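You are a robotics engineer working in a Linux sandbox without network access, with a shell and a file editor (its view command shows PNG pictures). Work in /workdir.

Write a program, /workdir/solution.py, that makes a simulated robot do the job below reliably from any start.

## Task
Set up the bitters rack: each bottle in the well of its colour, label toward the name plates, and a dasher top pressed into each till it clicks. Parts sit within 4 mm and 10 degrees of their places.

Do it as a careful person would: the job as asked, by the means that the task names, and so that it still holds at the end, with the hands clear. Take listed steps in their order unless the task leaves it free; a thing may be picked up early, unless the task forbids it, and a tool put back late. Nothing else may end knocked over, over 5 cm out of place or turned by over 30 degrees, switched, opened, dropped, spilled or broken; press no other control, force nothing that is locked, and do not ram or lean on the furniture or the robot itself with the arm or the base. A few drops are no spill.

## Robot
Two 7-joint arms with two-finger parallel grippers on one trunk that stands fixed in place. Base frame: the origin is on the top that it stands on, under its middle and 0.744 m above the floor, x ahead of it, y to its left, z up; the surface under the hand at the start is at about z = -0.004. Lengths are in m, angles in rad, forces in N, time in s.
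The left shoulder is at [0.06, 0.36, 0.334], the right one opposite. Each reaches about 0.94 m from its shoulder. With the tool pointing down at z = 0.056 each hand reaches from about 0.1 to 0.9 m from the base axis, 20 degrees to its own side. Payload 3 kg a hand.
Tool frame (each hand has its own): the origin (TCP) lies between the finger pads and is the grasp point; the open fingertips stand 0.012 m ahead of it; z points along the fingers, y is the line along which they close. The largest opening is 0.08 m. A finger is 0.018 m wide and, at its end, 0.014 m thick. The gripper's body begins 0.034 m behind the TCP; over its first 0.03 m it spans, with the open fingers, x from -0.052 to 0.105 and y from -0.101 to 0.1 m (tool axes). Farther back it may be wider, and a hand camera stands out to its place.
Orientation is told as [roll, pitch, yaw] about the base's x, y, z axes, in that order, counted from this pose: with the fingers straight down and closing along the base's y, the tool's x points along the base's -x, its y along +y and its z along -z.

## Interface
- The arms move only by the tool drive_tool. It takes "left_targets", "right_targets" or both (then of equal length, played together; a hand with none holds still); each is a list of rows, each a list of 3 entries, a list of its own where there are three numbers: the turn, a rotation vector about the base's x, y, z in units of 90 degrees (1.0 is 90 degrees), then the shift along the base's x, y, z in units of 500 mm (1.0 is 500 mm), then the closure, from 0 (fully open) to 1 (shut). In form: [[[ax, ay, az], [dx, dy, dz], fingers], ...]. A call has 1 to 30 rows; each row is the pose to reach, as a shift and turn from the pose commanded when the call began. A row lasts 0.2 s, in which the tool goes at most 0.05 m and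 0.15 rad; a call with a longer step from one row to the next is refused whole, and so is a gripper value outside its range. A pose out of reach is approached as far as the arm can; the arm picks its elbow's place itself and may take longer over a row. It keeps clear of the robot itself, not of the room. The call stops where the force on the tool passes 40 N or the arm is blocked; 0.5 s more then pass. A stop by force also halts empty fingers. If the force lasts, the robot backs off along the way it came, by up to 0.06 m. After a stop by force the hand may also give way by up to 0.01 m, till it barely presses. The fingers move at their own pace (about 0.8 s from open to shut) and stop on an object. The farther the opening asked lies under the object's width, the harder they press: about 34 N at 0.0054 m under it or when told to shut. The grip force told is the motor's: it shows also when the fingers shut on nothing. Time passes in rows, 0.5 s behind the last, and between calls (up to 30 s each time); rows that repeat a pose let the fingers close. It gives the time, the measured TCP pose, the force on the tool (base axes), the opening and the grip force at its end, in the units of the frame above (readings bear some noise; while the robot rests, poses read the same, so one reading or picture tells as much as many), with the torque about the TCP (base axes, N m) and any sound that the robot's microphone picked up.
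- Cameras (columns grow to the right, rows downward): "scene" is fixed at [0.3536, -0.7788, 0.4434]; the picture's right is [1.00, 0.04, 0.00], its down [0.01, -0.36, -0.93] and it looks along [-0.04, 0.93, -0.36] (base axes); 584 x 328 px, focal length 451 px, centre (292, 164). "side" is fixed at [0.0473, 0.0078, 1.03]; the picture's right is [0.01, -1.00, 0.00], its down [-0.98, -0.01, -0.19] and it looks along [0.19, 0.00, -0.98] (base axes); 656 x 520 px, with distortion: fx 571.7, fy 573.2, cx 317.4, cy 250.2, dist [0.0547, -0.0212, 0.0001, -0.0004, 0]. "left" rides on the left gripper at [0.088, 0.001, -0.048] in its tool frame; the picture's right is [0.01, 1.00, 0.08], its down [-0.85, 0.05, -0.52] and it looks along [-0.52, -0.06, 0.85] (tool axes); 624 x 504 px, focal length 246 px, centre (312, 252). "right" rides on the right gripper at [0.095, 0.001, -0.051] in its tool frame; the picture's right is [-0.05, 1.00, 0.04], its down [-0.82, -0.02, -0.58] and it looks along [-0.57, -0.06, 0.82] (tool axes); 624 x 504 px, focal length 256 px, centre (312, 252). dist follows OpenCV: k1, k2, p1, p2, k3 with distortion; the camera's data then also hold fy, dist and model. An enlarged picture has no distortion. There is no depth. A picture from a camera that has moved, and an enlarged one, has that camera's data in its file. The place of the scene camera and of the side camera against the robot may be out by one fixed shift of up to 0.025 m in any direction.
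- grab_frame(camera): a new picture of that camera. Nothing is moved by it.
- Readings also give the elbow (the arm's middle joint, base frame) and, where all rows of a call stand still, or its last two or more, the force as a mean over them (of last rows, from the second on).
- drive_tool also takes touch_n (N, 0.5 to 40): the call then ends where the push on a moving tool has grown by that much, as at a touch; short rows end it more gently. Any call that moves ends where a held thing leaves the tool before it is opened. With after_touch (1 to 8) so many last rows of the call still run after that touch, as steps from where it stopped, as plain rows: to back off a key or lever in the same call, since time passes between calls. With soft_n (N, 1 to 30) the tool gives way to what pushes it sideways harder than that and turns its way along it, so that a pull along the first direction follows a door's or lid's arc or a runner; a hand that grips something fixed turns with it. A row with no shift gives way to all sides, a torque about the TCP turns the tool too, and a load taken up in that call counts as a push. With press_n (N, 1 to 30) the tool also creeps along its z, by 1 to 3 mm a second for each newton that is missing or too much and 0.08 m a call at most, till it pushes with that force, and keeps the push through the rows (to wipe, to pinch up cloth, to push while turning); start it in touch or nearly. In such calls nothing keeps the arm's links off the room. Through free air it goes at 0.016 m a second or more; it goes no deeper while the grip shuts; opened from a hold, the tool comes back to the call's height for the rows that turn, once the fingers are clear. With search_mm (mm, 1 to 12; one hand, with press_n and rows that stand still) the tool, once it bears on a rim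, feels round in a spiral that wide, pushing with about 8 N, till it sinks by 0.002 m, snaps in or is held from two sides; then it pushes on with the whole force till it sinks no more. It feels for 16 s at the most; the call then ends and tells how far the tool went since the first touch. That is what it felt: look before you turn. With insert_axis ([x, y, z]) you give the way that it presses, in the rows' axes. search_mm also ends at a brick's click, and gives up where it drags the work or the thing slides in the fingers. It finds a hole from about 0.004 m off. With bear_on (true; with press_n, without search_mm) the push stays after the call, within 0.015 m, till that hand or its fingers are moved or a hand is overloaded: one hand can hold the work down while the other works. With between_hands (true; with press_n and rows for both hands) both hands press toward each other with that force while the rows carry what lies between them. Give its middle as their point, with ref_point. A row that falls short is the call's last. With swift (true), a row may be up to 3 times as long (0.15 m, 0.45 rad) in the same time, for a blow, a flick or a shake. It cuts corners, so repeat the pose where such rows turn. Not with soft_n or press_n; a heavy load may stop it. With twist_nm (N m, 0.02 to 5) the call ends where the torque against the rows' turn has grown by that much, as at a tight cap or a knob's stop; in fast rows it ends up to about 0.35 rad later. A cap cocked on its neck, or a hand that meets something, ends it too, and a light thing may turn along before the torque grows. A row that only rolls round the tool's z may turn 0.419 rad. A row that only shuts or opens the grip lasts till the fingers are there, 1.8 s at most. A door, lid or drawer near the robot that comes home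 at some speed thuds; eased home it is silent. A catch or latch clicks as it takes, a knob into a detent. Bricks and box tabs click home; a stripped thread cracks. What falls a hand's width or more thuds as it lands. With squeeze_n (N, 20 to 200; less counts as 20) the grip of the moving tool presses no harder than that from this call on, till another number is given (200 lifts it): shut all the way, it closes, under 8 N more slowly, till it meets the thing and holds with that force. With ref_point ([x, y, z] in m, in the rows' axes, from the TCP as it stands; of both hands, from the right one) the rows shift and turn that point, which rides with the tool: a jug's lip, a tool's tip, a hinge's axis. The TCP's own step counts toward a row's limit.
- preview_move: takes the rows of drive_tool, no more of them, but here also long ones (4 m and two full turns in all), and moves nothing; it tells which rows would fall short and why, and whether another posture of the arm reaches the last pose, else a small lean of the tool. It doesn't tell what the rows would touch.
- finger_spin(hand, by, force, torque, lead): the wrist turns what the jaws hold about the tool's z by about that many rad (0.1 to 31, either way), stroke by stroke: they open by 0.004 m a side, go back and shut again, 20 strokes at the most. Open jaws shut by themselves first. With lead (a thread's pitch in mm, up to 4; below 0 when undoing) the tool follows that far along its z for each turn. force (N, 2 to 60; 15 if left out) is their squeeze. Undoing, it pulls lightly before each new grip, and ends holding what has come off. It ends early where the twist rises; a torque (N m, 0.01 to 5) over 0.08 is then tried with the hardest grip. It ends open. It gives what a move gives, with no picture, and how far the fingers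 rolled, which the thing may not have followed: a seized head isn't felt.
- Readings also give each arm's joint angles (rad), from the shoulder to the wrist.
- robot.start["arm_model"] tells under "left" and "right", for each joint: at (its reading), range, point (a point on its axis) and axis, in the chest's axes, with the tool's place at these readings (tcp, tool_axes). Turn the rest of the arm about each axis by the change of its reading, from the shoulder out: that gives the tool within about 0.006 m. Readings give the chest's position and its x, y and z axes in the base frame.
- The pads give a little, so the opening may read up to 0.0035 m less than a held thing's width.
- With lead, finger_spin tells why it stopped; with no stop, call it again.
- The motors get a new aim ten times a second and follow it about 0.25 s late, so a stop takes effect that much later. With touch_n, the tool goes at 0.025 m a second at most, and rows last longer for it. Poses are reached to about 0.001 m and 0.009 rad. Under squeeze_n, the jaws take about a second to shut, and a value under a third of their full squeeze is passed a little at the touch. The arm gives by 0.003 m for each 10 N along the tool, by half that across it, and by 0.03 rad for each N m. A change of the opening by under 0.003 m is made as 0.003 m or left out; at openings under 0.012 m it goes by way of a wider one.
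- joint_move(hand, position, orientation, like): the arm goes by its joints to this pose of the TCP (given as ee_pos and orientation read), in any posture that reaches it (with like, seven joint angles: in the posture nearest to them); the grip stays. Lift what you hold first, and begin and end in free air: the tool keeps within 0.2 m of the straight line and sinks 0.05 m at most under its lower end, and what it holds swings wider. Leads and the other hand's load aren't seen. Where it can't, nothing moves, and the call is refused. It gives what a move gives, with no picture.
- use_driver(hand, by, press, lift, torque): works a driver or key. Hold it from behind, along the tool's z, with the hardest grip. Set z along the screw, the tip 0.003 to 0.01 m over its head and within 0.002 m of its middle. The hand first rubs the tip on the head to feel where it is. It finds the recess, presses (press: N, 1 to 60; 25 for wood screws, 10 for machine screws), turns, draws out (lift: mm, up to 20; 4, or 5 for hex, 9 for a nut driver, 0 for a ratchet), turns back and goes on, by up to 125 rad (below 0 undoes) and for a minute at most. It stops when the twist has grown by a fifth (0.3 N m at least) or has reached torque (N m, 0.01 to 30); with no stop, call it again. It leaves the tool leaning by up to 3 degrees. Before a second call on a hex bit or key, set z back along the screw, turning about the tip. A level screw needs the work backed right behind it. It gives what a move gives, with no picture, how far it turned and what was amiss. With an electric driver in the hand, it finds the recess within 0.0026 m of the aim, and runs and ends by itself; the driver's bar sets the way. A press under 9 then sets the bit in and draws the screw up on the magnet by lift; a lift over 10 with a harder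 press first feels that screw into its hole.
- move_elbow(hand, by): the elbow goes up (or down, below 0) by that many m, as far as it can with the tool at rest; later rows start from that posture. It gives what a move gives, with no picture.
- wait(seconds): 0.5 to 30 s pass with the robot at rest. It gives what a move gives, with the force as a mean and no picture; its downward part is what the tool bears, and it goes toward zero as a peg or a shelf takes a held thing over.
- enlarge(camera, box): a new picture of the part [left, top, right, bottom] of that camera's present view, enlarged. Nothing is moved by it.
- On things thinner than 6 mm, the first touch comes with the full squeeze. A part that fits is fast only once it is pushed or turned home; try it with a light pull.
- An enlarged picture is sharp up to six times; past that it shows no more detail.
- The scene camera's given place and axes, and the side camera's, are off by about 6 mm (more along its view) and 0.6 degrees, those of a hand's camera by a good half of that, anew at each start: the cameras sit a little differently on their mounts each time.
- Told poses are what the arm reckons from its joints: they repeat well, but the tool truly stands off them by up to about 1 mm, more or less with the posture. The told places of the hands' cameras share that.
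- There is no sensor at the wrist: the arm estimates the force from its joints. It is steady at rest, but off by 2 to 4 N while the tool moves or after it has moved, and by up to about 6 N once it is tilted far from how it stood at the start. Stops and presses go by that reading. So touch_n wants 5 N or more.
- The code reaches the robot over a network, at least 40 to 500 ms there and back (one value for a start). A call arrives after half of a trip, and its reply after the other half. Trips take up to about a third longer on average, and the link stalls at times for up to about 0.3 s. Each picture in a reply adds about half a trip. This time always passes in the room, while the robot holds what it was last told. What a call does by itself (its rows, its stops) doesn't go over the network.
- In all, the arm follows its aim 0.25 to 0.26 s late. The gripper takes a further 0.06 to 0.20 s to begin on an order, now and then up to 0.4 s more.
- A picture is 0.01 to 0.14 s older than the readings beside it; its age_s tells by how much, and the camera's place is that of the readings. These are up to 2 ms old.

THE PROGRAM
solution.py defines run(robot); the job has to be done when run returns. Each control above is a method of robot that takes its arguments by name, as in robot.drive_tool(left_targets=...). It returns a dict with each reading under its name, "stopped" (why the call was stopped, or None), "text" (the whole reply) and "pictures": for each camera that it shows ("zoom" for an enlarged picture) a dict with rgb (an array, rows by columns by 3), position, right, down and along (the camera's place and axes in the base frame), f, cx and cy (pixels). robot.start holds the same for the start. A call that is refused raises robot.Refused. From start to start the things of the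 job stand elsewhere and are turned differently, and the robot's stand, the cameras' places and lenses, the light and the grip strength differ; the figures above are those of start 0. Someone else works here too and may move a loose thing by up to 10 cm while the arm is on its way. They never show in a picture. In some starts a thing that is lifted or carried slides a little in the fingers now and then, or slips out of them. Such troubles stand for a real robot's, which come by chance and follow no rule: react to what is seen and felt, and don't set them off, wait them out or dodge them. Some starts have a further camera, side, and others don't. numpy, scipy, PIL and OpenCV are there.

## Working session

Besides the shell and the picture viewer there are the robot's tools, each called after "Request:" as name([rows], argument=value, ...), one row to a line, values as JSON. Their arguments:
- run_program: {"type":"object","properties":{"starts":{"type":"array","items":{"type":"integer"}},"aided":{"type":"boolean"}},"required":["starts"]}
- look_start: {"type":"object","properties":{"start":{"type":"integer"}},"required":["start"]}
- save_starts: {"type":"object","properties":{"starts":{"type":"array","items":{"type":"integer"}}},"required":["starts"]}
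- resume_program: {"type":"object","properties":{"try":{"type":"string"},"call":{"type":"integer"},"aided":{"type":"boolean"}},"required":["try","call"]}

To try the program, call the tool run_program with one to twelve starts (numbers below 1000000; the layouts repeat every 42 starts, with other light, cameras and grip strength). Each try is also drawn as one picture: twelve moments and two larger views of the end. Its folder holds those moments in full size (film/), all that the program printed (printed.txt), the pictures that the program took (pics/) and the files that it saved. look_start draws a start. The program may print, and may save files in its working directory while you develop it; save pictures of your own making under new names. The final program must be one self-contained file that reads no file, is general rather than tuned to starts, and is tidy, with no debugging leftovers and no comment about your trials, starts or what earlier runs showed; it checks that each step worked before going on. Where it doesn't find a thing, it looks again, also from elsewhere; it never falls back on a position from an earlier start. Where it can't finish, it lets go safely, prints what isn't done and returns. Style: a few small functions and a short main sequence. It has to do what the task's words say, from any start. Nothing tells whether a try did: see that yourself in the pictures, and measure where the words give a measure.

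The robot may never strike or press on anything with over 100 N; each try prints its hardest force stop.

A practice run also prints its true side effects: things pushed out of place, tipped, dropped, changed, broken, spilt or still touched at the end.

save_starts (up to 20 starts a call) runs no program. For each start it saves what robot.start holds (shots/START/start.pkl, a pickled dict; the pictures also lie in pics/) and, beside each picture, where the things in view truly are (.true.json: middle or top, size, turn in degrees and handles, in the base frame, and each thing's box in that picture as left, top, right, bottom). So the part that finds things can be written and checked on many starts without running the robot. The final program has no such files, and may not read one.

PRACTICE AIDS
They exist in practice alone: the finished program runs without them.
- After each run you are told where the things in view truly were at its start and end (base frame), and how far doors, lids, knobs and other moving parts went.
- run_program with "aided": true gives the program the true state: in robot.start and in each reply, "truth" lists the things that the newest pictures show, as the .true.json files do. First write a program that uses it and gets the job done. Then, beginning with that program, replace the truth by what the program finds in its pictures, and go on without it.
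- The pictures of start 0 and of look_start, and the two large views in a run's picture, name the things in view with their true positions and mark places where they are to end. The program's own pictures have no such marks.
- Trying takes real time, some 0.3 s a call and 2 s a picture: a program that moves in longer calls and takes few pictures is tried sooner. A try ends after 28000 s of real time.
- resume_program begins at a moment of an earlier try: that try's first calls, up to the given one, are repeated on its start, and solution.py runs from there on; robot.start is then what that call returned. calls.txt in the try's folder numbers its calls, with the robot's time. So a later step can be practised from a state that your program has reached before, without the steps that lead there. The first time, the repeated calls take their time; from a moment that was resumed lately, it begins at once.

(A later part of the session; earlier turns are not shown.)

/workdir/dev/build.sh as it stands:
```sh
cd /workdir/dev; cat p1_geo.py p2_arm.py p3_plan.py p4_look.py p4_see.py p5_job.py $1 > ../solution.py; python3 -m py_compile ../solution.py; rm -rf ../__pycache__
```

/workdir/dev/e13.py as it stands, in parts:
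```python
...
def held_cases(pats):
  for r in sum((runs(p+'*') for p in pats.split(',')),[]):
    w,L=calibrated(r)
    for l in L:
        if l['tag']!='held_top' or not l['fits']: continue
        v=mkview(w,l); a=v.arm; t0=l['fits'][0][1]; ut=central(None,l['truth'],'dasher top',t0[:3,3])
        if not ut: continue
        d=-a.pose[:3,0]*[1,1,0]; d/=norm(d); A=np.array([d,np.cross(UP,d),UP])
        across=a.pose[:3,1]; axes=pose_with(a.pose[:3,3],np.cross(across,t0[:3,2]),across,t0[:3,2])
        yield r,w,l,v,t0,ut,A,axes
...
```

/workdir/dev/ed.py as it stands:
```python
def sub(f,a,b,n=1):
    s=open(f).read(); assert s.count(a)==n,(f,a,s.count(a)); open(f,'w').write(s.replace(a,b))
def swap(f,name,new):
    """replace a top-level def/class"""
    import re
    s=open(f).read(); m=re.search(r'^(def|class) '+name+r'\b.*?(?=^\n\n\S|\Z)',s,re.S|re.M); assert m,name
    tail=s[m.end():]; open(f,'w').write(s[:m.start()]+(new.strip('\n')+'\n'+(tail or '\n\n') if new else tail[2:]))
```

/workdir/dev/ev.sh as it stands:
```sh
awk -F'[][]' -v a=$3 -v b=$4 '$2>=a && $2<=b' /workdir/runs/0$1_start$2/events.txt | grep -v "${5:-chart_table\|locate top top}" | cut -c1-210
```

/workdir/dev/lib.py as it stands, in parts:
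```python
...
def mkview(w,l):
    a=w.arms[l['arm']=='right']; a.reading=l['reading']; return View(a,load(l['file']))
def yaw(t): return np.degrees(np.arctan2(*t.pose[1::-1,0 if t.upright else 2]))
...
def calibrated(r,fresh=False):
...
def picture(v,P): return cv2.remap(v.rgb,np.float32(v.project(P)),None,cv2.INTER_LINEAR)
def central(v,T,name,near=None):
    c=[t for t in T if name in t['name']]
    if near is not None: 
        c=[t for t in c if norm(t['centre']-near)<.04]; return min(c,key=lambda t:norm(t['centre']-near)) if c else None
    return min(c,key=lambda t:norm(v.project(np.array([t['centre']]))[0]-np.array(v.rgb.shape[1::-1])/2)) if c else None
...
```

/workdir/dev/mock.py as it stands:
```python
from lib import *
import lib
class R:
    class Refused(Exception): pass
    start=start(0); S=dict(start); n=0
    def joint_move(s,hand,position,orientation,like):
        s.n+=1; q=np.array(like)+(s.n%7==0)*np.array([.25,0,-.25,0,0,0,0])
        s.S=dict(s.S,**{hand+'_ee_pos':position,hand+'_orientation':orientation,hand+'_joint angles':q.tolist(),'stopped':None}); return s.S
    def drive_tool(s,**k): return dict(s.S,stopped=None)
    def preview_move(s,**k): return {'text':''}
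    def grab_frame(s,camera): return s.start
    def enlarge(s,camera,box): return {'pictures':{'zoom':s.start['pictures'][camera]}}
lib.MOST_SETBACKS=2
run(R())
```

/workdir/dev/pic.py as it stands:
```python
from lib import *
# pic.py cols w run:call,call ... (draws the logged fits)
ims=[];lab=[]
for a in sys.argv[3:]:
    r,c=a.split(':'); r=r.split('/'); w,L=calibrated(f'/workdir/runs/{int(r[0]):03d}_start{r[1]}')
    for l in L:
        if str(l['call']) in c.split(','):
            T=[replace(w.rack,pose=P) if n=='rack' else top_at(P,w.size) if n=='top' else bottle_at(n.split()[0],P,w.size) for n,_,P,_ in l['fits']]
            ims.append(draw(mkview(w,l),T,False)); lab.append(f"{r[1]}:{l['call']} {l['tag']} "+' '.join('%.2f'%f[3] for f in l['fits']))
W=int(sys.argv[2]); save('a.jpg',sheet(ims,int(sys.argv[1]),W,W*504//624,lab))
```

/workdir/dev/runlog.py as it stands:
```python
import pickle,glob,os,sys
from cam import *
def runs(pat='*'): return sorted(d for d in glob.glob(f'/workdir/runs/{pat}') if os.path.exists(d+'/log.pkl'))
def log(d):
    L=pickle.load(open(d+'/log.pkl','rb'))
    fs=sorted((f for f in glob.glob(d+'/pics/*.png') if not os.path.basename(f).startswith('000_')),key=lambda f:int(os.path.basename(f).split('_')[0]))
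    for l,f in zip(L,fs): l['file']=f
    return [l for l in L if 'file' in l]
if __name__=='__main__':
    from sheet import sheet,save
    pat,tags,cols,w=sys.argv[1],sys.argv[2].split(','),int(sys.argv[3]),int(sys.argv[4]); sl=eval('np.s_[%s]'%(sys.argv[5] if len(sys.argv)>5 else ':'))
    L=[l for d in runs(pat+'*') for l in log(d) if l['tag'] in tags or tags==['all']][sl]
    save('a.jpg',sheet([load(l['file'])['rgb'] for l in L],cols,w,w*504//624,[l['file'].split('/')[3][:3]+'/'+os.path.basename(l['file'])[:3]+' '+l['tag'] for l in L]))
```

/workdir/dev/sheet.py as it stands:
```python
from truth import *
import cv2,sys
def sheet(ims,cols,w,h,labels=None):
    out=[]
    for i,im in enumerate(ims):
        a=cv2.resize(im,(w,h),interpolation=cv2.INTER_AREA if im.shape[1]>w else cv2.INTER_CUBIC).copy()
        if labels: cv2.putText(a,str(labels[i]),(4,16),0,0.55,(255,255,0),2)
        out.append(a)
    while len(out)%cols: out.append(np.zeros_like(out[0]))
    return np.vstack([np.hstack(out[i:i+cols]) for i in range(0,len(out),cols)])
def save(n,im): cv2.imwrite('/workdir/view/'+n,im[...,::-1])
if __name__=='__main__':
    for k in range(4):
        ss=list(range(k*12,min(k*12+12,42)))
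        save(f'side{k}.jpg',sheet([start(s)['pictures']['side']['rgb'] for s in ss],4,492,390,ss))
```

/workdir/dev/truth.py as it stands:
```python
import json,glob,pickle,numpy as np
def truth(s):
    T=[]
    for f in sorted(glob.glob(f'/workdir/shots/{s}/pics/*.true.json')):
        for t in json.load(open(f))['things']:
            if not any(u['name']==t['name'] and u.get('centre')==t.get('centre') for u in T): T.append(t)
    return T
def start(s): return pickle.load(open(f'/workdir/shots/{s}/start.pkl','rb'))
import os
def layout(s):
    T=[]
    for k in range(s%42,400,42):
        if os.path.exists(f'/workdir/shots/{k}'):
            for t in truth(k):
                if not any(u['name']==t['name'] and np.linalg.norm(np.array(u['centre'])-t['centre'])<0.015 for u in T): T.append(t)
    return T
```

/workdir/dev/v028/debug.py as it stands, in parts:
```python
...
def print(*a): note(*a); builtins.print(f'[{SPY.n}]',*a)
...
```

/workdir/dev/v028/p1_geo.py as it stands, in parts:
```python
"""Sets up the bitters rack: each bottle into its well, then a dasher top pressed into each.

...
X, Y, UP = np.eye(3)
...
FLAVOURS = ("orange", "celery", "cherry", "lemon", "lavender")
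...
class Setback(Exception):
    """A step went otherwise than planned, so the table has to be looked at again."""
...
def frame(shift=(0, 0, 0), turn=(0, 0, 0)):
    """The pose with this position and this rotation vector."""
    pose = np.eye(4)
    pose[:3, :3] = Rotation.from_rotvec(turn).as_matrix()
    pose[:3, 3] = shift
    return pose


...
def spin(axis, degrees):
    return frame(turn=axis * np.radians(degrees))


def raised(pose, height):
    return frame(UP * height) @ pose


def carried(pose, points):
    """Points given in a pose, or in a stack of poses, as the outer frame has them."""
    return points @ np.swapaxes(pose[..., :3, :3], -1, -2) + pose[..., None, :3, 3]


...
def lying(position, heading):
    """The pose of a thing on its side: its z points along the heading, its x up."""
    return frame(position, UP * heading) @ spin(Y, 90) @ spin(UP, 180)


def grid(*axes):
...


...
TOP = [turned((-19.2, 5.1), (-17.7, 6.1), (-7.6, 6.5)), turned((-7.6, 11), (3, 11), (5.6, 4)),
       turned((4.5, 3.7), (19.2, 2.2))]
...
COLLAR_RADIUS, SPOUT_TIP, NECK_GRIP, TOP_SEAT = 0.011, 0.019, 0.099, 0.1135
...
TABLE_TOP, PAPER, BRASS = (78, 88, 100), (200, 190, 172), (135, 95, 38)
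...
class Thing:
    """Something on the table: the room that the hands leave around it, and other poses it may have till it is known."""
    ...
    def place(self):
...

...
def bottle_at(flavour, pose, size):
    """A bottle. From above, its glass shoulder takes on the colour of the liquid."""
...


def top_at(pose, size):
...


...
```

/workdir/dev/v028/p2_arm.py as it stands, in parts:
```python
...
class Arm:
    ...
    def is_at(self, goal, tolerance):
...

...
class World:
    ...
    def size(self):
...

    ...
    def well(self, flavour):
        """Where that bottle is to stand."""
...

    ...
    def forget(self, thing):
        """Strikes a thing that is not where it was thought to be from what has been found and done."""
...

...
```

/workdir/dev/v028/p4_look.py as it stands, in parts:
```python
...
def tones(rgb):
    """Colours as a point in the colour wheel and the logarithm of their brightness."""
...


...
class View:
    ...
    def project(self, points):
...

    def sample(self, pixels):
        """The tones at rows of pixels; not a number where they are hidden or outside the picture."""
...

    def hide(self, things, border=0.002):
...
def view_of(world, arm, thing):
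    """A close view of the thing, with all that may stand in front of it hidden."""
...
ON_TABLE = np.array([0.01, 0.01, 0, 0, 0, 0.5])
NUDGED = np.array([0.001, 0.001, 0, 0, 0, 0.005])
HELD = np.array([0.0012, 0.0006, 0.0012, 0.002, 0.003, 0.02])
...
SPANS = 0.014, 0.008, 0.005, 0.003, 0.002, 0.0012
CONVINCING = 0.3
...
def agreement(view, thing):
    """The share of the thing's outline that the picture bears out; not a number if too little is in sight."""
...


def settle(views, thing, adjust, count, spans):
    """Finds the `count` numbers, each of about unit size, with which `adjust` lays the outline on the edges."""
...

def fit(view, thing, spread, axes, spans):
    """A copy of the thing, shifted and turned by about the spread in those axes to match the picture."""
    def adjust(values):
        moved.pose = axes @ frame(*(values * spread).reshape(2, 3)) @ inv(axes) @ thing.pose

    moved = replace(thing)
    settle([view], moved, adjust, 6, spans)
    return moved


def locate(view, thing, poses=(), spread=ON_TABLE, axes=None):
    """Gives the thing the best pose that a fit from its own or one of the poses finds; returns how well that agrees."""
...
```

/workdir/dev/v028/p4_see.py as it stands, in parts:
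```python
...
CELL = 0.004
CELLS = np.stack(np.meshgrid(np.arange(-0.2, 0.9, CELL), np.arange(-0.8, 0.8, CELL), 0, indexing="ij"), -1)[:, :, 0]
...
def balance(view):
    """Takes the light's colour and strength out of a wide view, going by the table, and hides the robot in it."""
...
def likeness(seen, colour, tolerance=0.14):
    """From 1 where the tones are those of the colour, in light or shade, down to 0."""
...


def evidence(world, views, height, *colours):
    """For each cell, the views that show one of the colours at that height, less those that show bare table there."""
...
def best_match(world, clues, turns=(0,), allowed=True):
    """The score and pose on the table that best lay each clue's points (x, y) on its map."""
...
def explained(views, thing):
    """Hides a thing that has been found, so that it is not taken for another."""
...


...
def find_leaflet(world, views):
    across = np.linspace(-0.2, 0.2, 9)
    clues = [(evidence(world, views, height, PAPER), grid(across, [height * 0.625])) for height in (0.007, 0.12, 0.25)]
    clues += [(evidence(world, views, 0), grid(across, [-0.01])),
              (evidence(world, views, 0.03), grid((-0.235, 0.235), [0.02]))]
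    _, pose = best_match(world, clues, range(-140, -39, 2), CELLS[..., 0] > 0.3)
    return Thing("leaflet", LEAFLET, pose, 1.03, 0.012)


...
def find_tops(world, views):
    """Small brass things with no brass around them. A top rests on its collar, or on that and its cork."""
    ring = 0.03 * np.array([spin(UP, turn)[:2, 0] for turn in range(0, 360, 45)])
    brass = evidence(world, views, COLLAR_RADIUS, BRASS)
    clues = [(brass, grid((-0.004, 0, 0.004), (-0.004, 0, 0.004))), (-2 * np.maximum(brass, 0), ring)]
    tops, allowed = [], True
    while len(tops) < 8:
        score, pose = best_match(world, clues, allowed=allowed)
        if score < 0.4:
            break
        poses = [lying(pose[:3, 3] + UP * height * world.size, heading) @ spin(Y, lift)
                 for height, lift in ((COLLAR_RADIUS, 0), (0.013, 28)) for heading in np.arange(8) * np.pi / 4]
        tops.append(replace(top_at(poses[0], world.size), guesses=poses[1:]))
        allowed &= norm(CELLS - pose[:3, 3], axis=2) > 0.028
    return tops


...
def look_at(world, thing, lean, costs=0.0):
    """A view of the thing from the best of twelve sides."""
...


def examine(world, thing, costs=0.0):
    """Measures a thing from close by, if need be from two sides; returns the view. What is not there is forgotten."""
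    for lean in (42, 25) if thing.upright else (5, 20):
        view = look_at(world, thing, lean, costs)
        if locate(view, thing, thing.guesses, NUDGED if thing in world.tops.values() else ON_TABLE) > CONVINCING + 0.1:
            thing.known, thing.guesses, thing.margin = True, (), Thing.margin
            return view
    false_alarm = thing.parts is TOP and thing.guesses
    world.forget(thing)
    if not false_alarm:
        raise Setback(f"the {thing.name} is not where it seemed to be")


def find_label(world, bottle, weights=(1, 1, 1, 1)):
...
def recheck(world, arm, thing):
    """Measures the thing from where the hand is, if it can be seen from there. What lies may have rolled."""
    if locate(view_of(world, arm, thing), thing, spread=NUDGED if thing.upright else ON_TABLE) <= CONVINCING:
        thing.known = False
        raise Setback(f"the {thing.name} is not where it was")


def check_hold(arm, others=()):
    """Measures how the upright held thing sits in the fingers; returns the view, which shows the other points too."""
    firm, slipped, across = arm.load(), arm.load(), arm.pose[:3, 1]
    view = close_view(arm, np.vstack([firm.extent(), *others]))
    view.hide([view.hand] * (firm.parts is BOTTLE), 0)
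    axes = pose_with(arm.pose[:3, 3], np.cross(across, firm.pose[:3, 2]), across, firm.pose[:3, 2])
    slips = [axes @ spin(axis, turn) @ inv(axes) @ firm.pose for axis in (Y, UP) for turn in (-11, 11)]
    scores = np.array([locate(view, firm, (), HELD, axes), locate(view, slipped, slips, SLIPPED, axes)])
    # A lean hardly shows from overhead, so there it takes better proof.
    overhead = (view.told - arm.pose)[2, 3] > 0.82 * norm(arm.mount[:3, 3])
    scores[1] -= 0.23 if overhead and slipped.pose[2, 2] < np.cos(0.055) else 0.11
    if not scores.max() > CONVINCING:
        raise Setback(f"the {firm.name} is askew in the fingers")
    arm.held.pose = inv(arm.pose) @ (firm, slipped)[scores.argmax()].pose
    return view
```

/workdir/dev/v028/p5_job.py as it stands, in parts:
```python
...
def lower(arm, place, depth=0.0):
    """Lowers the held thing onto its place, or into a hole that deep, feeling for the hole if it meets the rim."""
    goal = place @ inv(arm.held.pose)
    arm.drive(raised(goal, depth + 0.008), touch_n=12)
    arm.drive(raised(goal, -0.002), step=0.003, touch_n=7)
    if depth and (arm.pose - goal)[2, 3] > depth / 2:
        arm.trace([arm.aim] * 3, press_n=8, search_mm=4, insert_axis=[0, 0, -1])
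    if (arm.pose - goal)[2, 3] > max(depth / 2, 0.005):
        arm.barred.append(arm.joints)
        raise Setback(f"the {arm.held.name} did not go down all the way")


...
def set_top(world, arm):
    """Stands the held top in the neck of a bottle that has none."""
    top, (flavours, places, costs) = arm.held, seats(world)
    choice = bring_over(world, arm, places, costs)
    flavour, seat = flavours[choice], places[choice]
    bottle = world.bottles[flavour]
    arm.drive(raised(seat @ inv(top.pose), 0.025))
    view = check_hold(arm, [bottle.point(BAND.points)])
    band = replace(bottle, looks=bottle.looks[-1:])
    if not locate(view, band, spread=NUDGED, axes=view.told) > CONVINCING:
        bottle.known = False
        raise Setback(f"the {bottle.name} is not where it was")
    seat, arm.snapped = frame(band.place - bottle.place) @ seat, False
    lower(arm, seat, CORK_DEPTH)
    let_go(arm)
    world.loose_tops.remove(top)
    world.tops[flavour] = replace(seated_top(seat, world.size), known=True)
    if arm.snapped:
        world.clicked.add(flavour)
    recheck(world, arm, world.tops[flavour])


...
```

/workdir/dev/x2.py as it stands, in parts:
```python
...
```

```bash
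cd /workdir/dev; export OMP_NUM_THREADS=1; python3 - <<'E'
import glob,re
import numpy as np
B={'b':[],'aside':[]}
for f in sorted(glob.glob('/workdir/runs/02[0-46-9]*/events.txt')):
    E=open(f).read().split('\n')
    for i,l in enumerate(E):
        if '] lower ' in l and not any('held_ top' in x or 'held_top' in x for x in E[i-6:i]):
            v=eval(l.split('lower ')[1]); B['b' if any('held_' in x for x in E[i-4:i]) else 'aside'].append((round(float(np.linalg.norm(v)),1),v))
for k,v in B.items(): print(k,len(v),sorted(v)[-6:])
from ed import *
sub('p4_look.py','''def fit(view, thing, spread, axes, spans):
    """A copy of the thing, shifted and turned by about the spread in those axes to match the picture."""''','''def fit(views, thing, spread, axes, spans):
    """A copy of the thing, shifted and turned by about the spread in those axes to match the pictures."""''',1)
sub('p4_look.py','settle([view], moved, adjust, 6, spans)','settle(views, moved, adjust, 6, spans)',1)
swap('p4_look.py','locate','''def locate(views, thing, poses=(), spread=ON_TABLE, axes=None):
    """Gives the thing the best pose that a fit from its own or one of the poses finds; returns how well that agrees."""
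    fits = [fit(views, replace(thing, pose=pose), spread, frame(pose[:3, 3]) if axes is None else axes, SPANS[first:])
            for pose in (thing.pose, *poses) for first in (0, 2, 4)]
    scores = [[agreement(view, each) for view in views] for each in fits]
    aslant = np.array([0.3 < each.pose[2, 2] < 0.95 for each in fits])
    best = (np.nansum(scores, axis=1) - 0.1 * aslant).argmax()
    score = np.fmax.reduce(scores[best])
    if score > CONVINCING:
        thing.pose = fits[best].pose
    return score
''')
swap('p4_see.py','examine','''def examine(world, thing, costs=0.0):
    """Measures a thing from close by, in doubt from two sides; returns the view. What is not there is forgotten."""
    views = []
    for lean, proof in ((42, 0.4), (25, 0.4)) if thing.upright else ((5, 0.7), (35, 0.4)):
        views.append(look_at(world, thing, lean, costs))
        if locate(views, thing, thing.guesses, NUDGED if thing in world.tops.values() else ON_TABLE) > proof:
            thing.known, thing.guesses, thing.margin = True, (), Thing.margin
            return views[-1]
    false_alarm = thing.parts is TOP and thing.guesses
    world.forget(thing)
    if not false_alarm:
        raise Setback(f"the {thing.name} is not where it seemed to be")
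''')
sub('p4_see.py','if locate(view_of(world, arm, thing), thing,','if locate([view_of(world, arm, thing)], thing,',1)
sub('p4_see.py','[locate(view, firm, (), HELD, axes), locate(view, slipped,','[locate([view], firm, (), HELD, axes), locate([view], slipped,',1)
sub('p5_job.py','locate(view, band,','locate([view], band,',1)
sub('p4_see.py','''A top rests on its collar, or on that and its cork."""''','''A top rests on its collar, on its cork or on both."""''',1)
sub('p4_see.py','''        tops.append(replace(top_at(poses[0], world.size), guesses=poses[1:]))''','''        tops.append(replace(top_at(poses[0], world.size), guesses=poses + [raised(pose, SPOUT_TIP * world.size)]))''',1)
sub('p4_see.py','''    _, pose = best_match(world, clues, range(-140, -39, 2), CELLS[..., 0] > 0.3)''','''    clues = [(np.arcsinh(2 * chart), points) for chart, points in clues]
    _, pose = best_match(world, clues, range(-140, -39, 2), CELLS[..., 0] > 0.42)''',1)
E
cat > x5.py <<'E'
from lib import *
for r in runs('02[12478]*')[int(sys.argv[1])::2]:
    L=log(r); w=None
    for i,l in enumerate(L):
        if l['tag']!='top' or not l['fits'] or not l['truth']: continue
        P=l['fits'][0][2]; u=central(None,l['truth'],'dasher top',P[:3,3])
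        if u is None or P[2,3]>.06 or (l['fits'][0][3]>.7 and u['tilt']>85): continue
        nxt=[m for m in L[i+1:] if m['tag'] in('top','re_top') and m['truth'] and any(x['centre']==u['centre'] for x in m['truth']) and norm(m['guess'][:3,3]-u['centre'])<.02]
        if w is None: w,_=calibrated(r)
        v=mkview(w,l); d=lambda v:(v.told[:3,3]-u['centre'])/norm(v.told[:3,3]-u['centre'])
        V=[x for x in (mkview(w,m) for m in nxt[:4]) if d(x)@d(v)<np.cos(.3)]
        if not V: continue
        V=[x.hide([x.hand]) for x in (v,V[0])]
        pl=np.r_[l['guess'][:2,3],w.height]
        poses=[lying(pl+UP*h*w.size,hd)@spin(Y,lift) for h,lift in ((.011,0),(.013,28)) for hd in np.arange(8)*np.pi/4]+[frame(pl+UP*.019*w.size)]
        t=top_at(P,w.size); s=locate(V,t,poses)
        print(r[-12:],l['call'],'true',u['tilt'],'was %.0f %.2f'%(np.degrees(np.arccos(P[2,2])),l['fits'][0][3]),'now %.0f %.2f'%(np.degrees(np.arccos(min(1,t.pose[2,2]))),s),'ang %.0f'%np.degrees(np.arccos(d(V[0])@d(V[1]))),(t.place-u['centre'])*1000,flush=True)
E
(timeout 500 python3 x5.py 0 >/tmp/o0 2>&1 & timeout 500 python3 x5.py 1 >/tmp/o1 2>&1; wait); cat /tmp/o0 /tmp/o1
```

```text
b 226 [(4.3, [-2.8, -3.0, 1.4]), (4.4, [0.3, 0.1, 4.4]), (4.8, [-0.5, 0.4, 4.8]), (5.1, [3.4, 3.8, 0.5]), (7.7, [-4.6, -0.9, 6.1]), (9.4, [0.0, 0.3, 9.4])]
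aside 129 [(1.1, [0.4, 0.7, -0.7]), (1.1, [0.6, 0.6, -0.7]), (1.2, [-0.9, -0.8, 0.2]), (1.6, [0.0, -1.4, -0.7]), (2.4, [-0.4, 0.6, 2.3]), (2.6, [-0.0, 0.1, 2.6])]
027_start104 191 true 91 was 90 0.31 now 90 0.44 ang 18 [ 2.24 -0.76 -0.41]
027_start104 193 true 91 was 62 0.62 now 90 0.74 ang 21 [ 0.21 -0.28 -0.41]
028_start117 600 true 0 was 90 0.31 now 0 0.78 ang 23 [ 0.34 -0.13 -0.72]
028_start117 604 true 0 was 90 0.40 now 0 0.78 ang 24 [ 0.34 -0.27 -0.72]
028_start117 658 true 0 was 62 0.51 now 0 0.80 ang 26 [ 0.36 -0.4  -0.72]
028_start117 678 true 0 was 90 0.32 now 0 0.81 ang 23 [ 0.36 -0.42 -0.72]
028_start117 682 true 0 was 62 0.49 now 0 0.78 ang 24 [ 0.36 -0.3  -0.72]
028_start117 702 true 0 was 90 0.32 now 0 0.76 ang 24 [ 0.3  -0.22 -0.72]
028_start117 706 true 0 was 62 0.48 now 0 0.76 ang 22 [ 0.28 -0.26 -0.72]
028_start117 726 true 0 was 90 0.30 now 0 0.76 ang 24 [ 0.21 -0.41 -0.72]
028_start117 730 true 0 was 62 0.47 now 0 0.79 ang 21 [ 0.1  -0.24 -0.72]
028_start117 751 true 0 was 90 0.31 now 0 0.80 ang 21 [ 0.19 -0.21 -0.72]
028_start117 755 true 0 was 62 0.48 now 0 0.78 ang 23 [ 0.32 -0.33 -0.72]
028_start117 778 true 0 was 90 0.32 now 0 0.77 ang 23 [ 0.37 -0.31 -0.72]
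028_start117 782 true 0 was 62 0.49 now 0 0.69 ang 25 [ 0.45 -0.3  -0.72]
028_start117 804 true 0 was 90 0.32 now 0 0.72 ang 23 [ 0.45 -0.39 -0.72]
```

```bash
cd /workdir/dev; export OMP_NUM_THREADS=1; python3 - <<'E'
from ed import *
sub('p5_job.py','''    if (arm.pose - goal)[2, 3] > max(depth / 2, 0.005):
        arm.barred.append(arm.joints)
        raise Setback(f"the {arm.held.name} did not go down all the way")''','''    if not arm.is_at(goal, max(0.4 * depth, 0.004)):
        arm.barred.append(arm.joints)
        raise Setback(f"the {arm.held.name} did not go down into its place")''',1)
E
python3 x2.py | cut -c1-260; cat t4.py t8.py; grep -n "locate" debug.py mock.py
```

```text
[('leaflet', [0.679, 0.164, 0.134], -107.0), ('dasher block', [0.284, 0.107, 0.004], -101.0)]
8 rack [ 0.39  0.1  -0.  ] -100 [('leaflet', array([0.58, 0.19]), -106), ('block', array([0.28, 0.11]), 78), ('walls', array([0.4 , 0.15]), -10)] [array([0.3 , 0.29]), array([ 0.16, -0.06]), array([0.23, 0.3 ]), array([0.53, 0.26]), array([0.52, 0.16])]
99 rack [ 0.39  0.1  -0.  ] -100 [('leaflet', array([0.58, 0.19]), -106), ('block', array([0.28, 0.1 ]), 78), ('walls', array([0.4 , 0.15]), -10)] [array([0.3 , 0.29]), array([ 0.16, -0.06]), array([0.23, 0.3 ]), array([0.53, 0.26]), array([0.51, 0.1 ])]
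375 rack [ 0.39  0.1  -0.  ] -100 [('leaflet', array([0.58, 0.2 ]), -106), ('block', array([0.28, 0.1 ]), 78), ('walls', array([0.4 , 0.15]), -10)] [array([0.53, 0.26]), array([ 0.32, -0.11]), array([0.3 , 0.29])]
434 rack [ 0.39  0.1  -0.  ] -100 [('leaflet', array([0.66, 0.13]), -100), ('block', array([0.28, 0.1 ]), 78), ('walls', array([0.4 , 0.15]), -10)] [array([0.3 , 0.29]), array([ 0.32, -0.11]), array([0.53, 0.26])]
511 rack [ 0.39  0.1  -0.  ] -100 [('leaflet', array([0.67, 0.13]), -100), ('block', array([0.28, 0.1 ]), 78), ('walls', array([0.4 , 0.15]), -10)] [array([0.3 , 0.29]), array([ 0.32, -0.11]), array([0.53, 0.26])]
558 rack [ 0.39  0.1  -0.  ] -100 [('leaflet', array([0.66, 0.13]), -100), ('block', array([0.28, 0.1 ]), 78), ('walls', array([0.4 , 0.15]), -10)] [array([ 0.32, -0.11]), array([0.3 , 0.29]), array([0.53, 0.26])]
637 rack [ 0.39  0.1  -0.  ] -100 [('leaflet', array([0.66, 0.13]), -100), ('block', array([0.28, 0.11]), 78), ('walls', array([0.4 , 0.15]), -10)] [array([0.3 , 0.29]), array([ 0.32, -0.11]), array([0.53, 0.26])]
753 rack [ 0.39  0.1  -0.  ] -100 [('leaflet', array([0.66, 0.13]), -100), ('block', array([0.28, 0.11]), 78), ('walls', array([0.4 , 0.15]), -10)] [array([ 0.61, -0.16])]
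773 rack [ 0.39  0.1  -0.  ] -100 [('leaflet', array([0.66, 0.13]), -100), ('block', array([0.28, 0.12]), 78), ('walls', array([0.4 , 0.15]), -10)] [array([ 0.61, -0.16])]
814 rack [ 0.39  0.1  -0.  ] -100 [('leaflet', array([0.66, 0.13]), -100), ('block', array([0.28, 0.11]), 78), ('walls', array([0.4 , 0.15]), -10)] [array([ 0.61, -0.16])]
838 rack [ 0.39  0.1  -0.  ] -100 [('leaflet', array([0.66, 0.13]), -100), ('block', array([0.28, 0.11]), 78), ('walls', array([0.4 , 0.15]), -10)] [array([ 0.61, -0.17])]
(ims, cols, w, h, labels=None) (n, im)
from lib import *
def world_for(s,racked=True):
    w=blank(); T=layout(s); u=[u for u in T if 'rack' in u['name']][0]; sz=u['size'][0]/.35; h=u['foot_top_z'][0]
    at=lambda u:frame([*u['centre'][:2],h],UP*np.radians(u['yaw']))
    w.rack=Thing('rack',RACK,at(u),sz)
    for a in w.arms:
        eye,target=np.multiply(LOOKOUTS[-1],[1,a.side,1]); a.rest=a.solve(lookout(a,eye,target,Y)[None],np.array([[-0.1,-0.3,0,2,0,1.8,-0.1]]))[0][0]
    f=f'/workdir/dev/tables/{s%42}.pkl'; w.table_pose=pickle.load(open(f,'rb')) if os.path.exists(f) else frame([.35,0,0]); w.fixtures=[walls_at(w.table_pose)]; widen_rests(w)
    for a in w.arms: a.reading=dict(a.reading); a.reading[a.name+'_joint angles']=a.rest
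    for u in T:
        if 'bottle' in u['name']: w.bottles[u['name'].split()[0]]=from_t(u,sz)
        if 'top' in u['name']: w.loose_tops.append(from_t(u,sz))
        if 'leaf' in u['name']: w.fixtures.append(Thing('leaflet',LEAFLET,at(u)@frame(-Y*.1),1.03,.012))
        if 'block' in u['name']: w.fixtures.append(Thing('block',BLOCK if u['centre'][2]-h<.012 else BLOCK_ON_EDGE,at(u),sz,.005))
    if racked: w.bottles={f:bottle_at(f,w.well(f),sz) for f in FLAVOURS}; w.racked=set(FLAVOURS)
    return w
def desc(w,p):
    if not p: return '--'
    P=p.thing.pose@p.grip; p.arm.reading[p.arm.name+'_width']=p.opening
    try: n=len(route(w,p.arm,p.posture))
    except Setback: n='NOWAY'; p.arm.barred=[]
    return '%s c%.0f t%.0f o%.0f r%s'%(p.arm.name[0],p.cost,np.degrees(np.arccos(min(1,-P[2,2]))),norm((P[:3,3]-p.thing.place)[:2])*1000,n)
if __name__=='__main__':
  for s,c in ((9,(.08,-.014)),(12,(.121,-.248)),(8,(.125,-.241)),(13,(.164,-.424)),(21,(.024,-.213)),(23,(.098,-.242)),(24,(.098,-.462)),(33,(.158,-.259)))[int(sys.argv[1])::2]:
    w=world_for(s); t=min(w.loose_tops,key=lambda t:norm(t.place[:2]-c)); w.loose_tops=[t]; P=t.pose; o=[]; t0=time.time()
    for k in (0,45,90,135):
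        t.pose=P@spin(X,k); o.append(desc(w,plan_pick(w,t,shifting_grips(t))))
    print(s,o,'%.0fs'%(time.time()-t0))
from t4 import *
R=np.random.default_rng(int(sys.argv[2])); mode=sys.argv[1]; out=[]
for s in range(int(sys.argv[2])%2,42,2):
    if mode=='b':
        w=world_for(s,False); F=list(w.bottles); k=R.integers(len(F)); w.racked=set(F)-{F[k]}; w.follow_rack(); b=w.bottles[F[k]]; p=b.place.copy()
        for i in range(50):
            h=R.uniform(0,6.3); b.pose=lying(p+UP*.02*w.size,h)@frame(UP*.025)
            if min(o.distance(b.extent()).min() for o in w.obstacles(but=b)[:-2])>0: break
        t0=time.time(); pl=free_places(w,b); g=body_grips(b); a=plan_pick(w,b,[g],pl)
        out.append(f'{s}:'+desc(w,a)+' / '+desc(w,plan_shift(w,b)))
    else:
        w=world_for(s); t=w.loose_tops[R.integers(len(w.loose_tops))]; p=t.place.copy(); w.loose_tops=[t]
        for i in range(50):
            a=R.uniform(0,6.3); t.pose=lying(p+R.uniform(.05,.1)*np.array([np.cos(a),np.sin(a),0]),R.uniform(0,6.3))
            if min(o.distance(t.extent()).min() for o in w.obstacles(but=t)[:-2])>0.01: break
        for f in FLAVOURS: w.bottles.setdefault(f,bottle_at(f,w.well(f),w.size))
        a=plan_shift(w,t); out.append(f'{s}:'+(desc(w,a) if a else 'NO '+desc(w,plan_pick(w,t,shifting_grips(t)))+str((t.place[:2].round(2),round(yaw(t)),(inv(w.rack.pose)@t.pose)[:2,3].round(3)))))
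print(' | '.join(out))
debug.py:48:_wrap('locate',_fit,lambda a:a[1].pose)
```

```bash
cd /workdir/dev; export OMP_NUM_THREADS=1; python3 - <<'E'
from lib import *
r=runs('028_start109')[0]; w,L=calibrated(r); S=[l for l in L if l['tag']=='survey']; ims=[]
for l in S[1],S[2],S[4]:
    v=balance(mkview(w,l)); ims+=[v.rgb,np.uint8(255*np.stack([likeness(v.tones,PAPER),0*v.rgb[...,0],likeness(v.tones,TABLE_TOP,.1)],-1))]
save('a.jpg',sheet(ims[::2]+ims[1::2],3,420,339))
E
```

```text
(no output)
```

View /workdir/view/a.jpg

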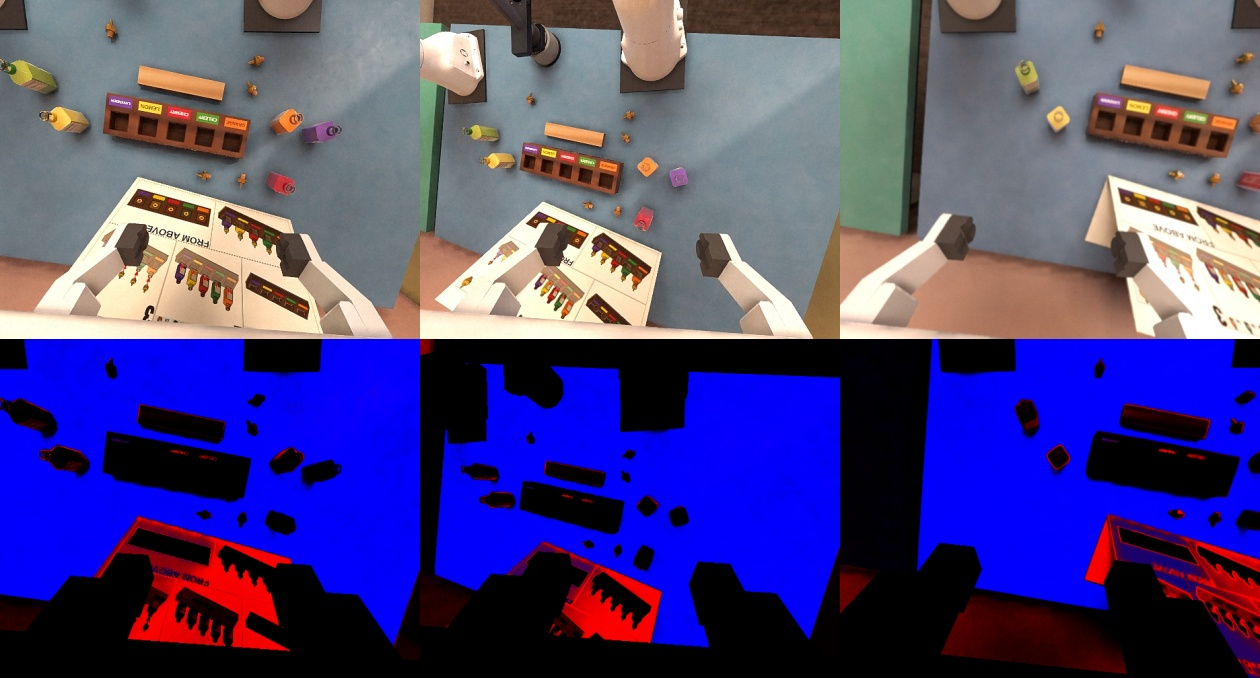

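```bash
cd /workdir/dev; export OMP_NUM_THREADS=1; python3 - <<'E'
from lib import *
r=runs('028_start109')[0]; w,L=calibrated(r); S=[l for l in L if l['tag']=='survey']
P=frame([.58,.194,0])@spin(UP,-107)
pts=carried(P,np.array([[x,h*.625,h] for h in(.007,.12) for x in np.linspace(-.2,.2,5)]))
for l in S[1],S[2],S[4]:
    v=balance(mkview(w,l)); print(picture(v,pts[None])[0].tolist()); print(v.sample(v.project(pts[None]))[0].round(2).tolist()[:0], likeness(v.sample(v.project(pts[None])),PAPER), np.median(v.rgb[100:300].reshape(-1,3),0))
    print(v.sample(v.project(pts[None]))[0].T)
print(tones(PAPER),tones(TABLE_TOP))
E
```

```text
[[253, 221, 183], [224, 191, 153], [237, 211, 169], [230, 216, 174], [252, 242, 200], [69, 54, 42], [184, 153, 121], [254, 237, 201], [175, 171, 161], [255, 255, 220]]
[] [[0.99 0.97 1.   0.91 0.84 0.   0.95 1.   0.52 0.  ]] [114. 121. 125.]
[[0.11 0.14 0.1  0.04 0.02  nan 0.15 0.08 0.    nan]
 [0.07 0.09 0.09 0.09 0.08  nan 0.09 0.07 0.01  nan]
 [5.18 5.1  5.16 5.16 5.21  nan 4.97 5.14 4.82  nan]]
[[223, 193, 157], [229, 194, 154], [241, 234, 195], [248, 244, 204], [243, 242, 205], [255, 226, 187], [255, 237, 196], [242, 219, 180], [72, 54, 44], [254, 254, 237]]
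[] [[0.98 0.94 0.86 0.78 0.67 0.99 1.   1.   0.   0.  ]] [126. 139. 143.]
[[ 0.12  0.15  0.02  0.01 -0.01  0.11  0.07  0.07   nan   nan]
 [ 0.07  0.08  0.07  0.06  0.05  0.07  0.07  0.06   nan   nan]
 [ 5.08  5.09  5.14  5.17  5.17  5.15  5.16  5.13   nan   nan]]
[[248, 214, 184], [248, 213, 186], [254, 238, 204], [253, 246, 216], [253, 247, 219], [0, 0, 0], [249, 221, 185], [236, 210, 181], [236, 224, 197], [253, 250, 228]]
[] [[1.   0.99 0.77 0.51 0.46 0.   0.97 0.97 0.59 0.29]] [115. 122. 121.]
[[ 0.08  0.08  0.01 -0.04 -0.04   nan  0.06  0.05 -0.02 -0.07]
 [ 0.06  0.05  0.06  0.04  0.04   nan  0.08  0.06  0.04  0.02]
 [ 5.15  5.14  5.2   5.22  5.22   nan  5.16  5.09  5.14  5.25]]
[0.09 0.07 5.34] [-0.15 -0.1   4.68]
```

```bash
cd /workdir/dev; export OMP_NUM_THREADS=1; python3 - <<'E'
from lib import *
r=runs('028_start109')[0]; w,L=calibrated(r); S=[l for l in L if l['tag']=='survey']
w.bottles={f:bottle_at(f,w.well(f),w.size) for f in FLAVOURS}
ims=[]
for k in (0,24):
    V=[balance(mkview(w,l)) for l in S[k:k+6]]
    for t in [w.rack]+list(w.bottles.values())*(k>0): explained(V,t)
    across = np.linspace(-0.2, 0.2, 9)
    clues = [(evidence(w, V, height, PAPER), grid(across, [height * 0.625])) for height in (0.007, 0.12, 0.25)]
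    clues += [(evidence(w, V, 0), grid(across, [-0.01])),(evidence(w, V, 0.03), grid((-0.235, 0.235), [0.02]))]
    for p,t in (((.58,.192),-106),((.664,.13),-100)):
        for c,pts in clues:
            ij=np.int32(((pts*w.size@spin(UP,t)[:2,:2].T+p-CELLS[0,0,:2])/CELL).round()); print(k,p,c[ij[:,0],ij[:,1]].round(1))
print(w.size)
E
```

```text
0 (0.58, 0.192) [3.8 3.2 3.8 3.3 2.2 2.  2.2 2.3 2.8]
0 (0.58, 0.192) [ 1.9  1.7  3.6  3.   3.5  0.9  0.4 -0.3  0.3]
0 (0.58, 0.192) [ 0.   0.   0.   0.  -0.4 -0.4  0.   0.   0. ]
0 (0.58, 0.192) [4. 4. 4. 4. 4. 4. 4. 5. 6.]
0 (0.58, 0.192) [1.2 3.9]
0 (0.664, 0.13) [ 2.   1.4  0.6  1.   0.9  0.6  0.5  1.  -0.7]
0 (0.664, 0.13) [ 0.9  0.6 -0.3  0.   0.9  1.   0.   0.  -0.7]
0 (0.664, 0.13) [0.  0.  0.  0.3 0.  0.  0.  0.  0. ]
0 (0.664, 0.13) [0.1 0.5 1.  1.1 1.2 0.5 0.4 0.  1.1]
0 (0.664, 0.13) [0.1 1.6]
24 (0.58, 0.192) [-2.1 -2.1 -2.1 -2.1 -2.7 -2.7 -2.7 -2.7 -2.8]
24 (0.58, 0.192) [-2.  -1.4 -0.8  0.3  0.   0.   0.1  0.   0.3]
24 (0.58, 0.192) [ 0.3  0.3  0.3 -0.7 -0.7 -0.4  1.   0.5 -0.4]
24 (0.58, 0.192) [3. 3. 3. 3. 4. 4. 4. 4. 4.]
24 (0.58, 0.192) [3. 4.]
24 (0.664, 0.13) [2.3 0.9 1.5 0.9 0.7 1.5 2.1 2.3 2.7]
24 (0.664, 0.13) [ 0.2  0.  -0.1 -0.1  1.4  1.   0.3  0.7  1. ]
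24 (0.664, 0.13) [ 0.2  0.6 -0.   0.8 -0.4 -0.4  0.   0.   0. ]
24 (0.664, 0.13) [3. 3. 2. 2. 2. 4. 4. 4. 4.]
24 (0.664, 0.13) [1.4 1.9]
0.9981626708936522
```

```bash
cd /workdir/dev; export OMP_NUM_THREADS=1; python3 - <<'E'
from lib import *
for r in runs('01[2-9]*')+runs('02[0-46-9]*'):
    try: L=log(r)
    except Exception: continue
    last={}
    for l in L:
        for u in l.get('truth') or []:
            if u['name'] in ('leaflet','dasher block','bitters rack'):
                p=last.get(u['name'])
                if p and norm(np.subtract(p[1],u['centre']))>.004: print(r[-12:],u['name'],p,'->',l['call'],l['tag'],u['centre'],u['yaw'])
                last[u['name']]=(l.get('call'),u['centre'],u['yaw'])
E
ls ../runs/028_start109; sed -n 395,436p ../runs/028_start109/calls.txt | cut -c1-200
```

```text
/020_start14 dasher block (467, [0.249, 0.074, 0.004], -104.0) -> 495 held_top [0.244, 0.075, 0.004] -105.0
027_start105 leaflet (127, [0.58, -0.1, 0.127], -87.0) -> 136 bottle [0.61, -0.099, 0.127] -88.0
/027_start98 dasher block (461, [0.249, 0.074, 0.004], -104.0) -> 476 survey [0.245, 0.075, 0.004] -105.0
028_start109 leaflet (390, [0.678, 0.164, 0.134], -107.0) -> 395 top [0.721, 0.144, 0.134] -98.0
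028_start109 leaflet (395, [0.721, 0.144, 0.134], -98.0) -> 401 top [0.726, 0.141, 0.134] -98.0
028_start109 leaflet (409, [0.726, 0.141, 0.134], -98.0) -> 411 top [0.76, 0.105, 0.134] -100.0
cal.pkl
calls.txt
events.txt
film
film.png
log.pkl
pics
printed.txt
solution.py
395 806.7 s enlarge
396 814.4 s joint_move
397 816.8 s joint_move
398 819.2 s joint_move
399 822.1 s joint_move
400 824.2 s joint_move
401 824.4 s enlarge
402 829.1 s joint_move
403 833.7 s joint_move
404 835.4 s joint_move
405 835.6 s enlarge
406 839.8 s joint_move
407 840.0 s enlarge
408 844.9 s joint_move
409 845.1 s enlarge
410 852.5 s joint_move
411 852.7 s enlarge
412 857.0 s joint_move
413 857.1 s enlarge
414 863.4 s joint_move
415 866.6 s joint_move
416 868.4 s joint_move
417 868.6 s enlarge
418 871.9 s joint_move
419 872.1 s enlarge
420 875.4 s joint_move
421 875.6 s enlarge
422 878.8 s joint_move
423 878.9 s enlarge
424 882.6 s joint_move
425 882.8 s enlarge
426 886.1 s joint_move
427 886.3 s enlarge
428 890.8 s joint_move
429 893.1 s joint_move
430 896.1 s joint_move
431 897.9 s joint_move
432 900.5 s joint_move
433 902.9 s joint_move
434 903.0 s grab_frame
435 904.9 s joint_move
436 905.0 s grab_frame
```

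```bash
cd /workdir/dev; export OMP_NUM_THREADS=1; sh ev.sh 27 105 95 160 zzz; sed -n 126,137p ../runs/027_start105/calls.txt; python3 - <<'E'
from lib import *
r=runs('027_start105')[0]; w,L=calibrated(r,True)
print(w.rack.place,yaw(w.rack),[(f.name,f.place[:2],round(yaw(f))) for f in w.fixtures])
for l in L:
    if 100<l['call']<150: print(l['call'],l['tag'],l['name'],l['arm'],l['reading'][l['arm']+'_joint angles'],l['reading'][l['arm']+'_ee_pos'],[(u['centre'],u['yaw'],u['size']) for u in l['truth'] if u['name']=='leaflet'])
E
python3 pic.py 2 560 27/105:127,136
```

```text
[97] locate bottle celery bottle 0.71 [3. 1. 0.] [ 0.  0. 51.]
[100] locate bottle celery bottle 0.70 [-0.8 -1.5  0. ] [0.  0.  0.4]
[100] plan celery bottle [ 0.17   0.268 -0.009] left [-0.95  1.18  1.57  2.86 -0.91  1.89 -2.47]
[106] locate re_bottle celery bottle 0.57 [0.5 2.2 0. ] [0. 0. 0.]
[110] fetch celery l c6.5 w20.1 tilt 50
[112] ! drive_tool left  {'omething, up to 11 N': ''}
[119] glide off 0.42 0.001 [ 0.13  0.47  0.79  1.83 -0.15  2.24 -3.02] [-0.19  0.76  1.21  1.81 -0.25  2.3  -2.71]
[122] glide off 0.56 0.001 [ 0.52  0.23  0.27  1.59 -0.12  2.2  -3.21] [ 0.04  0.31  0.83  1.58 -0.19  2.22 -3.08]
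[126] locate put_rack rack 0.71 [-1.3  0.7  0. ] [0.  0.  0.2]
[127] locate held_ celery bottle 0.08 [0. 0. 0.] [0. 0. 0.]
[127] locate held_ celery bottle 0.73 [ 26.3 -31.6   5.9] [-15.  -15.2  -9. ]
[128] ! drive_tool left  {'something, up to 5 N': ''}
[129] ! drive_tool left  {'omething, up to 14 N': ''}
[129] lower [0.3, -0.4, 3.6]
[136] locate bottle celery bottle 0.58 [ 1.9 -1.4  0. ] [ 0.   0.  -0.6]
[140] locate bottle cherry bottle 0.69 [-5.7 -3.5  0. ] [ 0.   0.  36.8]
[142] locate bottle cherry bottle 0.76 [ 0.3 -0.4  0. ] [ 0.   0.  -0.5]
[142] plan cherry bottle [ 0.235 -0.384 -0.009] right [-0.46 -0.25  0.01  2.97  0.36  1.18  0.21]
[146] locate re_bottle cherry bottle 0.68 [0.1 0.1 0. ] [0.  0.  0.1]
[150] fetch cherry r c5.4 w20.1 tilt 45
[158] locate put_rack rack 0.89 [ 1.2 -1.   0. ] [ 0.   0.  -0.2]
[159] locate held_ cherry bottle 0.46 [ 0.5 -0.2  0.2] [-0.  -0.1  0.1]
[159] locate held_ cherry bottle 0.66 [ 5.7 -2.   2.6] [-1.5 -4.5  0.1]
126 317.9 s enlarge
127 318.7 s enlarge
128 321.4 s drive_tool
129 324.6 s drive_tool
130 325.9 s drive_tool
131 327.6 s drive_tool
132 330.9 s joint_move
133 334.4 s joint_move
134 337.8 s joint_move
135 339.4 s joint_move
136 339.7 s enlarge
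137 355.0 s joint_move
[ 0.36  0.01 -0.01] -108.96062125999642 [('leaflet', array([ 0.48, -0.12]), -88), ('block', array([ 0.2 , -0.12]), 87), ('walls', array([ 0.32, -0.02]), 1)]
106 re_bottle celery bottle left [-0.946, 1.176, 1.573, 2.855, -0.913, 1.89, -2.468] [0.1703, 0.2669, 0.1377] []
126 put_rack rack left [0.529, 0.499, 0.244, 1.897, -0.162, 1.637, -3.131] [0.3947, 0.0694, 0.1517] [([0.58, -0.1, 0.127], -87.0, [0.43, 0.197, 0.272])]
127 held_ None left [0.529, 0.499, 0.244, 1.897, -0.162, 1.637, -3.131] [0.3947, 0.0694, 0.1517] [([0.58, -0.1, 0.127], -87.0, [0.43, 0.197, 0.272])]
136 bottle celery bottle left [0.747, -0.175, 0.37, 2.581, -0.538, 0.922, 0.77] [0.2964, 0.0266, 0.2196] [([0.61, -0.099, 0.127], -88.0, [0.43, 0.197, 0.272])]
140 bottle cherry bottle right [-0.51, 0.063, 0.087, 2.436, 0.168, 1.421, 1.236] [0.3638, -0.4602, 0.1791] [([0.61, -0.099, 0.127], -88.0, [0.43, 0.197, 0.272])]
142 bottle cherry bottle right [0.304, -0.129, 0.279, 2.67, -0.216, 1.354, 0.874] [0.2949, -0.2599, 0.1793] [([0.61, -0.099, 0.127], -88.0, [0.43, 0.197, 0.272])]
146 re_bottle cherry bottle right [-0.45, -0.253, -0.016, 2.969, 0.361, 1.178, 0.206] [0.234, -0.3841, 0.138] []
```

View /workdir/view/a.jpg

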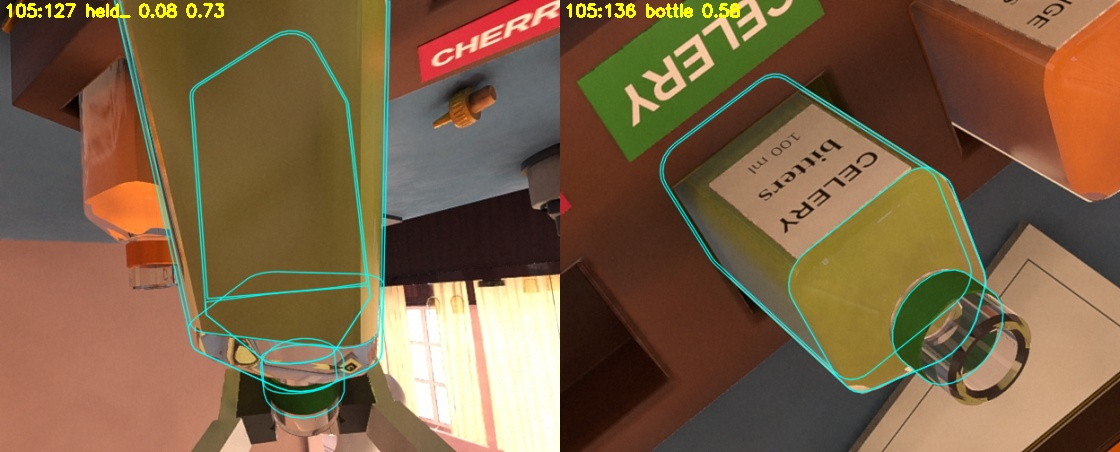

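```bash
cd /workdir/runs; grep -h -o "'[^']*': ''" 0*/events.txt | sed 's/[0-9]\+/N/' | sort | uniq -c; grep "up to" 0*/events.txt | cut -c1-150; sed -n 106,125p 027_start105/calls.txt | tr '\n' ';'
```

```text
      3 'omething, up to N N': ''
      2 'something, up to N N': ''
021_start30/events.txt:[128] ! joint_move left stopped (left hand): the arm was blocked; the commanded pose is now the measured one {'omething, up to 
021_start30/events.txt:[129] ! joint_move left  {'something, up to 8 N': ''}
027_start105/events.txt:[112] ! drive_tool left  {'omething, up to 11 N': ''}
027_start105/events.txt:[128] ! drive_tool left  {'something, up to 5 N': ''}
027_start105/events.txt:[129] ! drive_tool left  {'omething, up to 14 N': ''}
106 283.2 s enlarge;107 284.6 s drive_tool;108 287.6 s drive_tool;109 289.5 s drive_tool;110 291.2 s drive_tool;111 291.9 s preview_move;112 296.3 s drive_tool;113 296.7 s preview_move;114 299.5 s drive_tool;115 299.9 s preview_move;116 302.0 s drive_tool;117 304.1 s joint_move;118 304.5 s preview_move;119 306.6 s drive_tool;120 308.3 s joint_move;121 308.7 s preview_move;122 311.2 s drive_tool;123 313.2 s joint_move;124 313.6 s preview_move;125 317.6 s drive_tool;
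```

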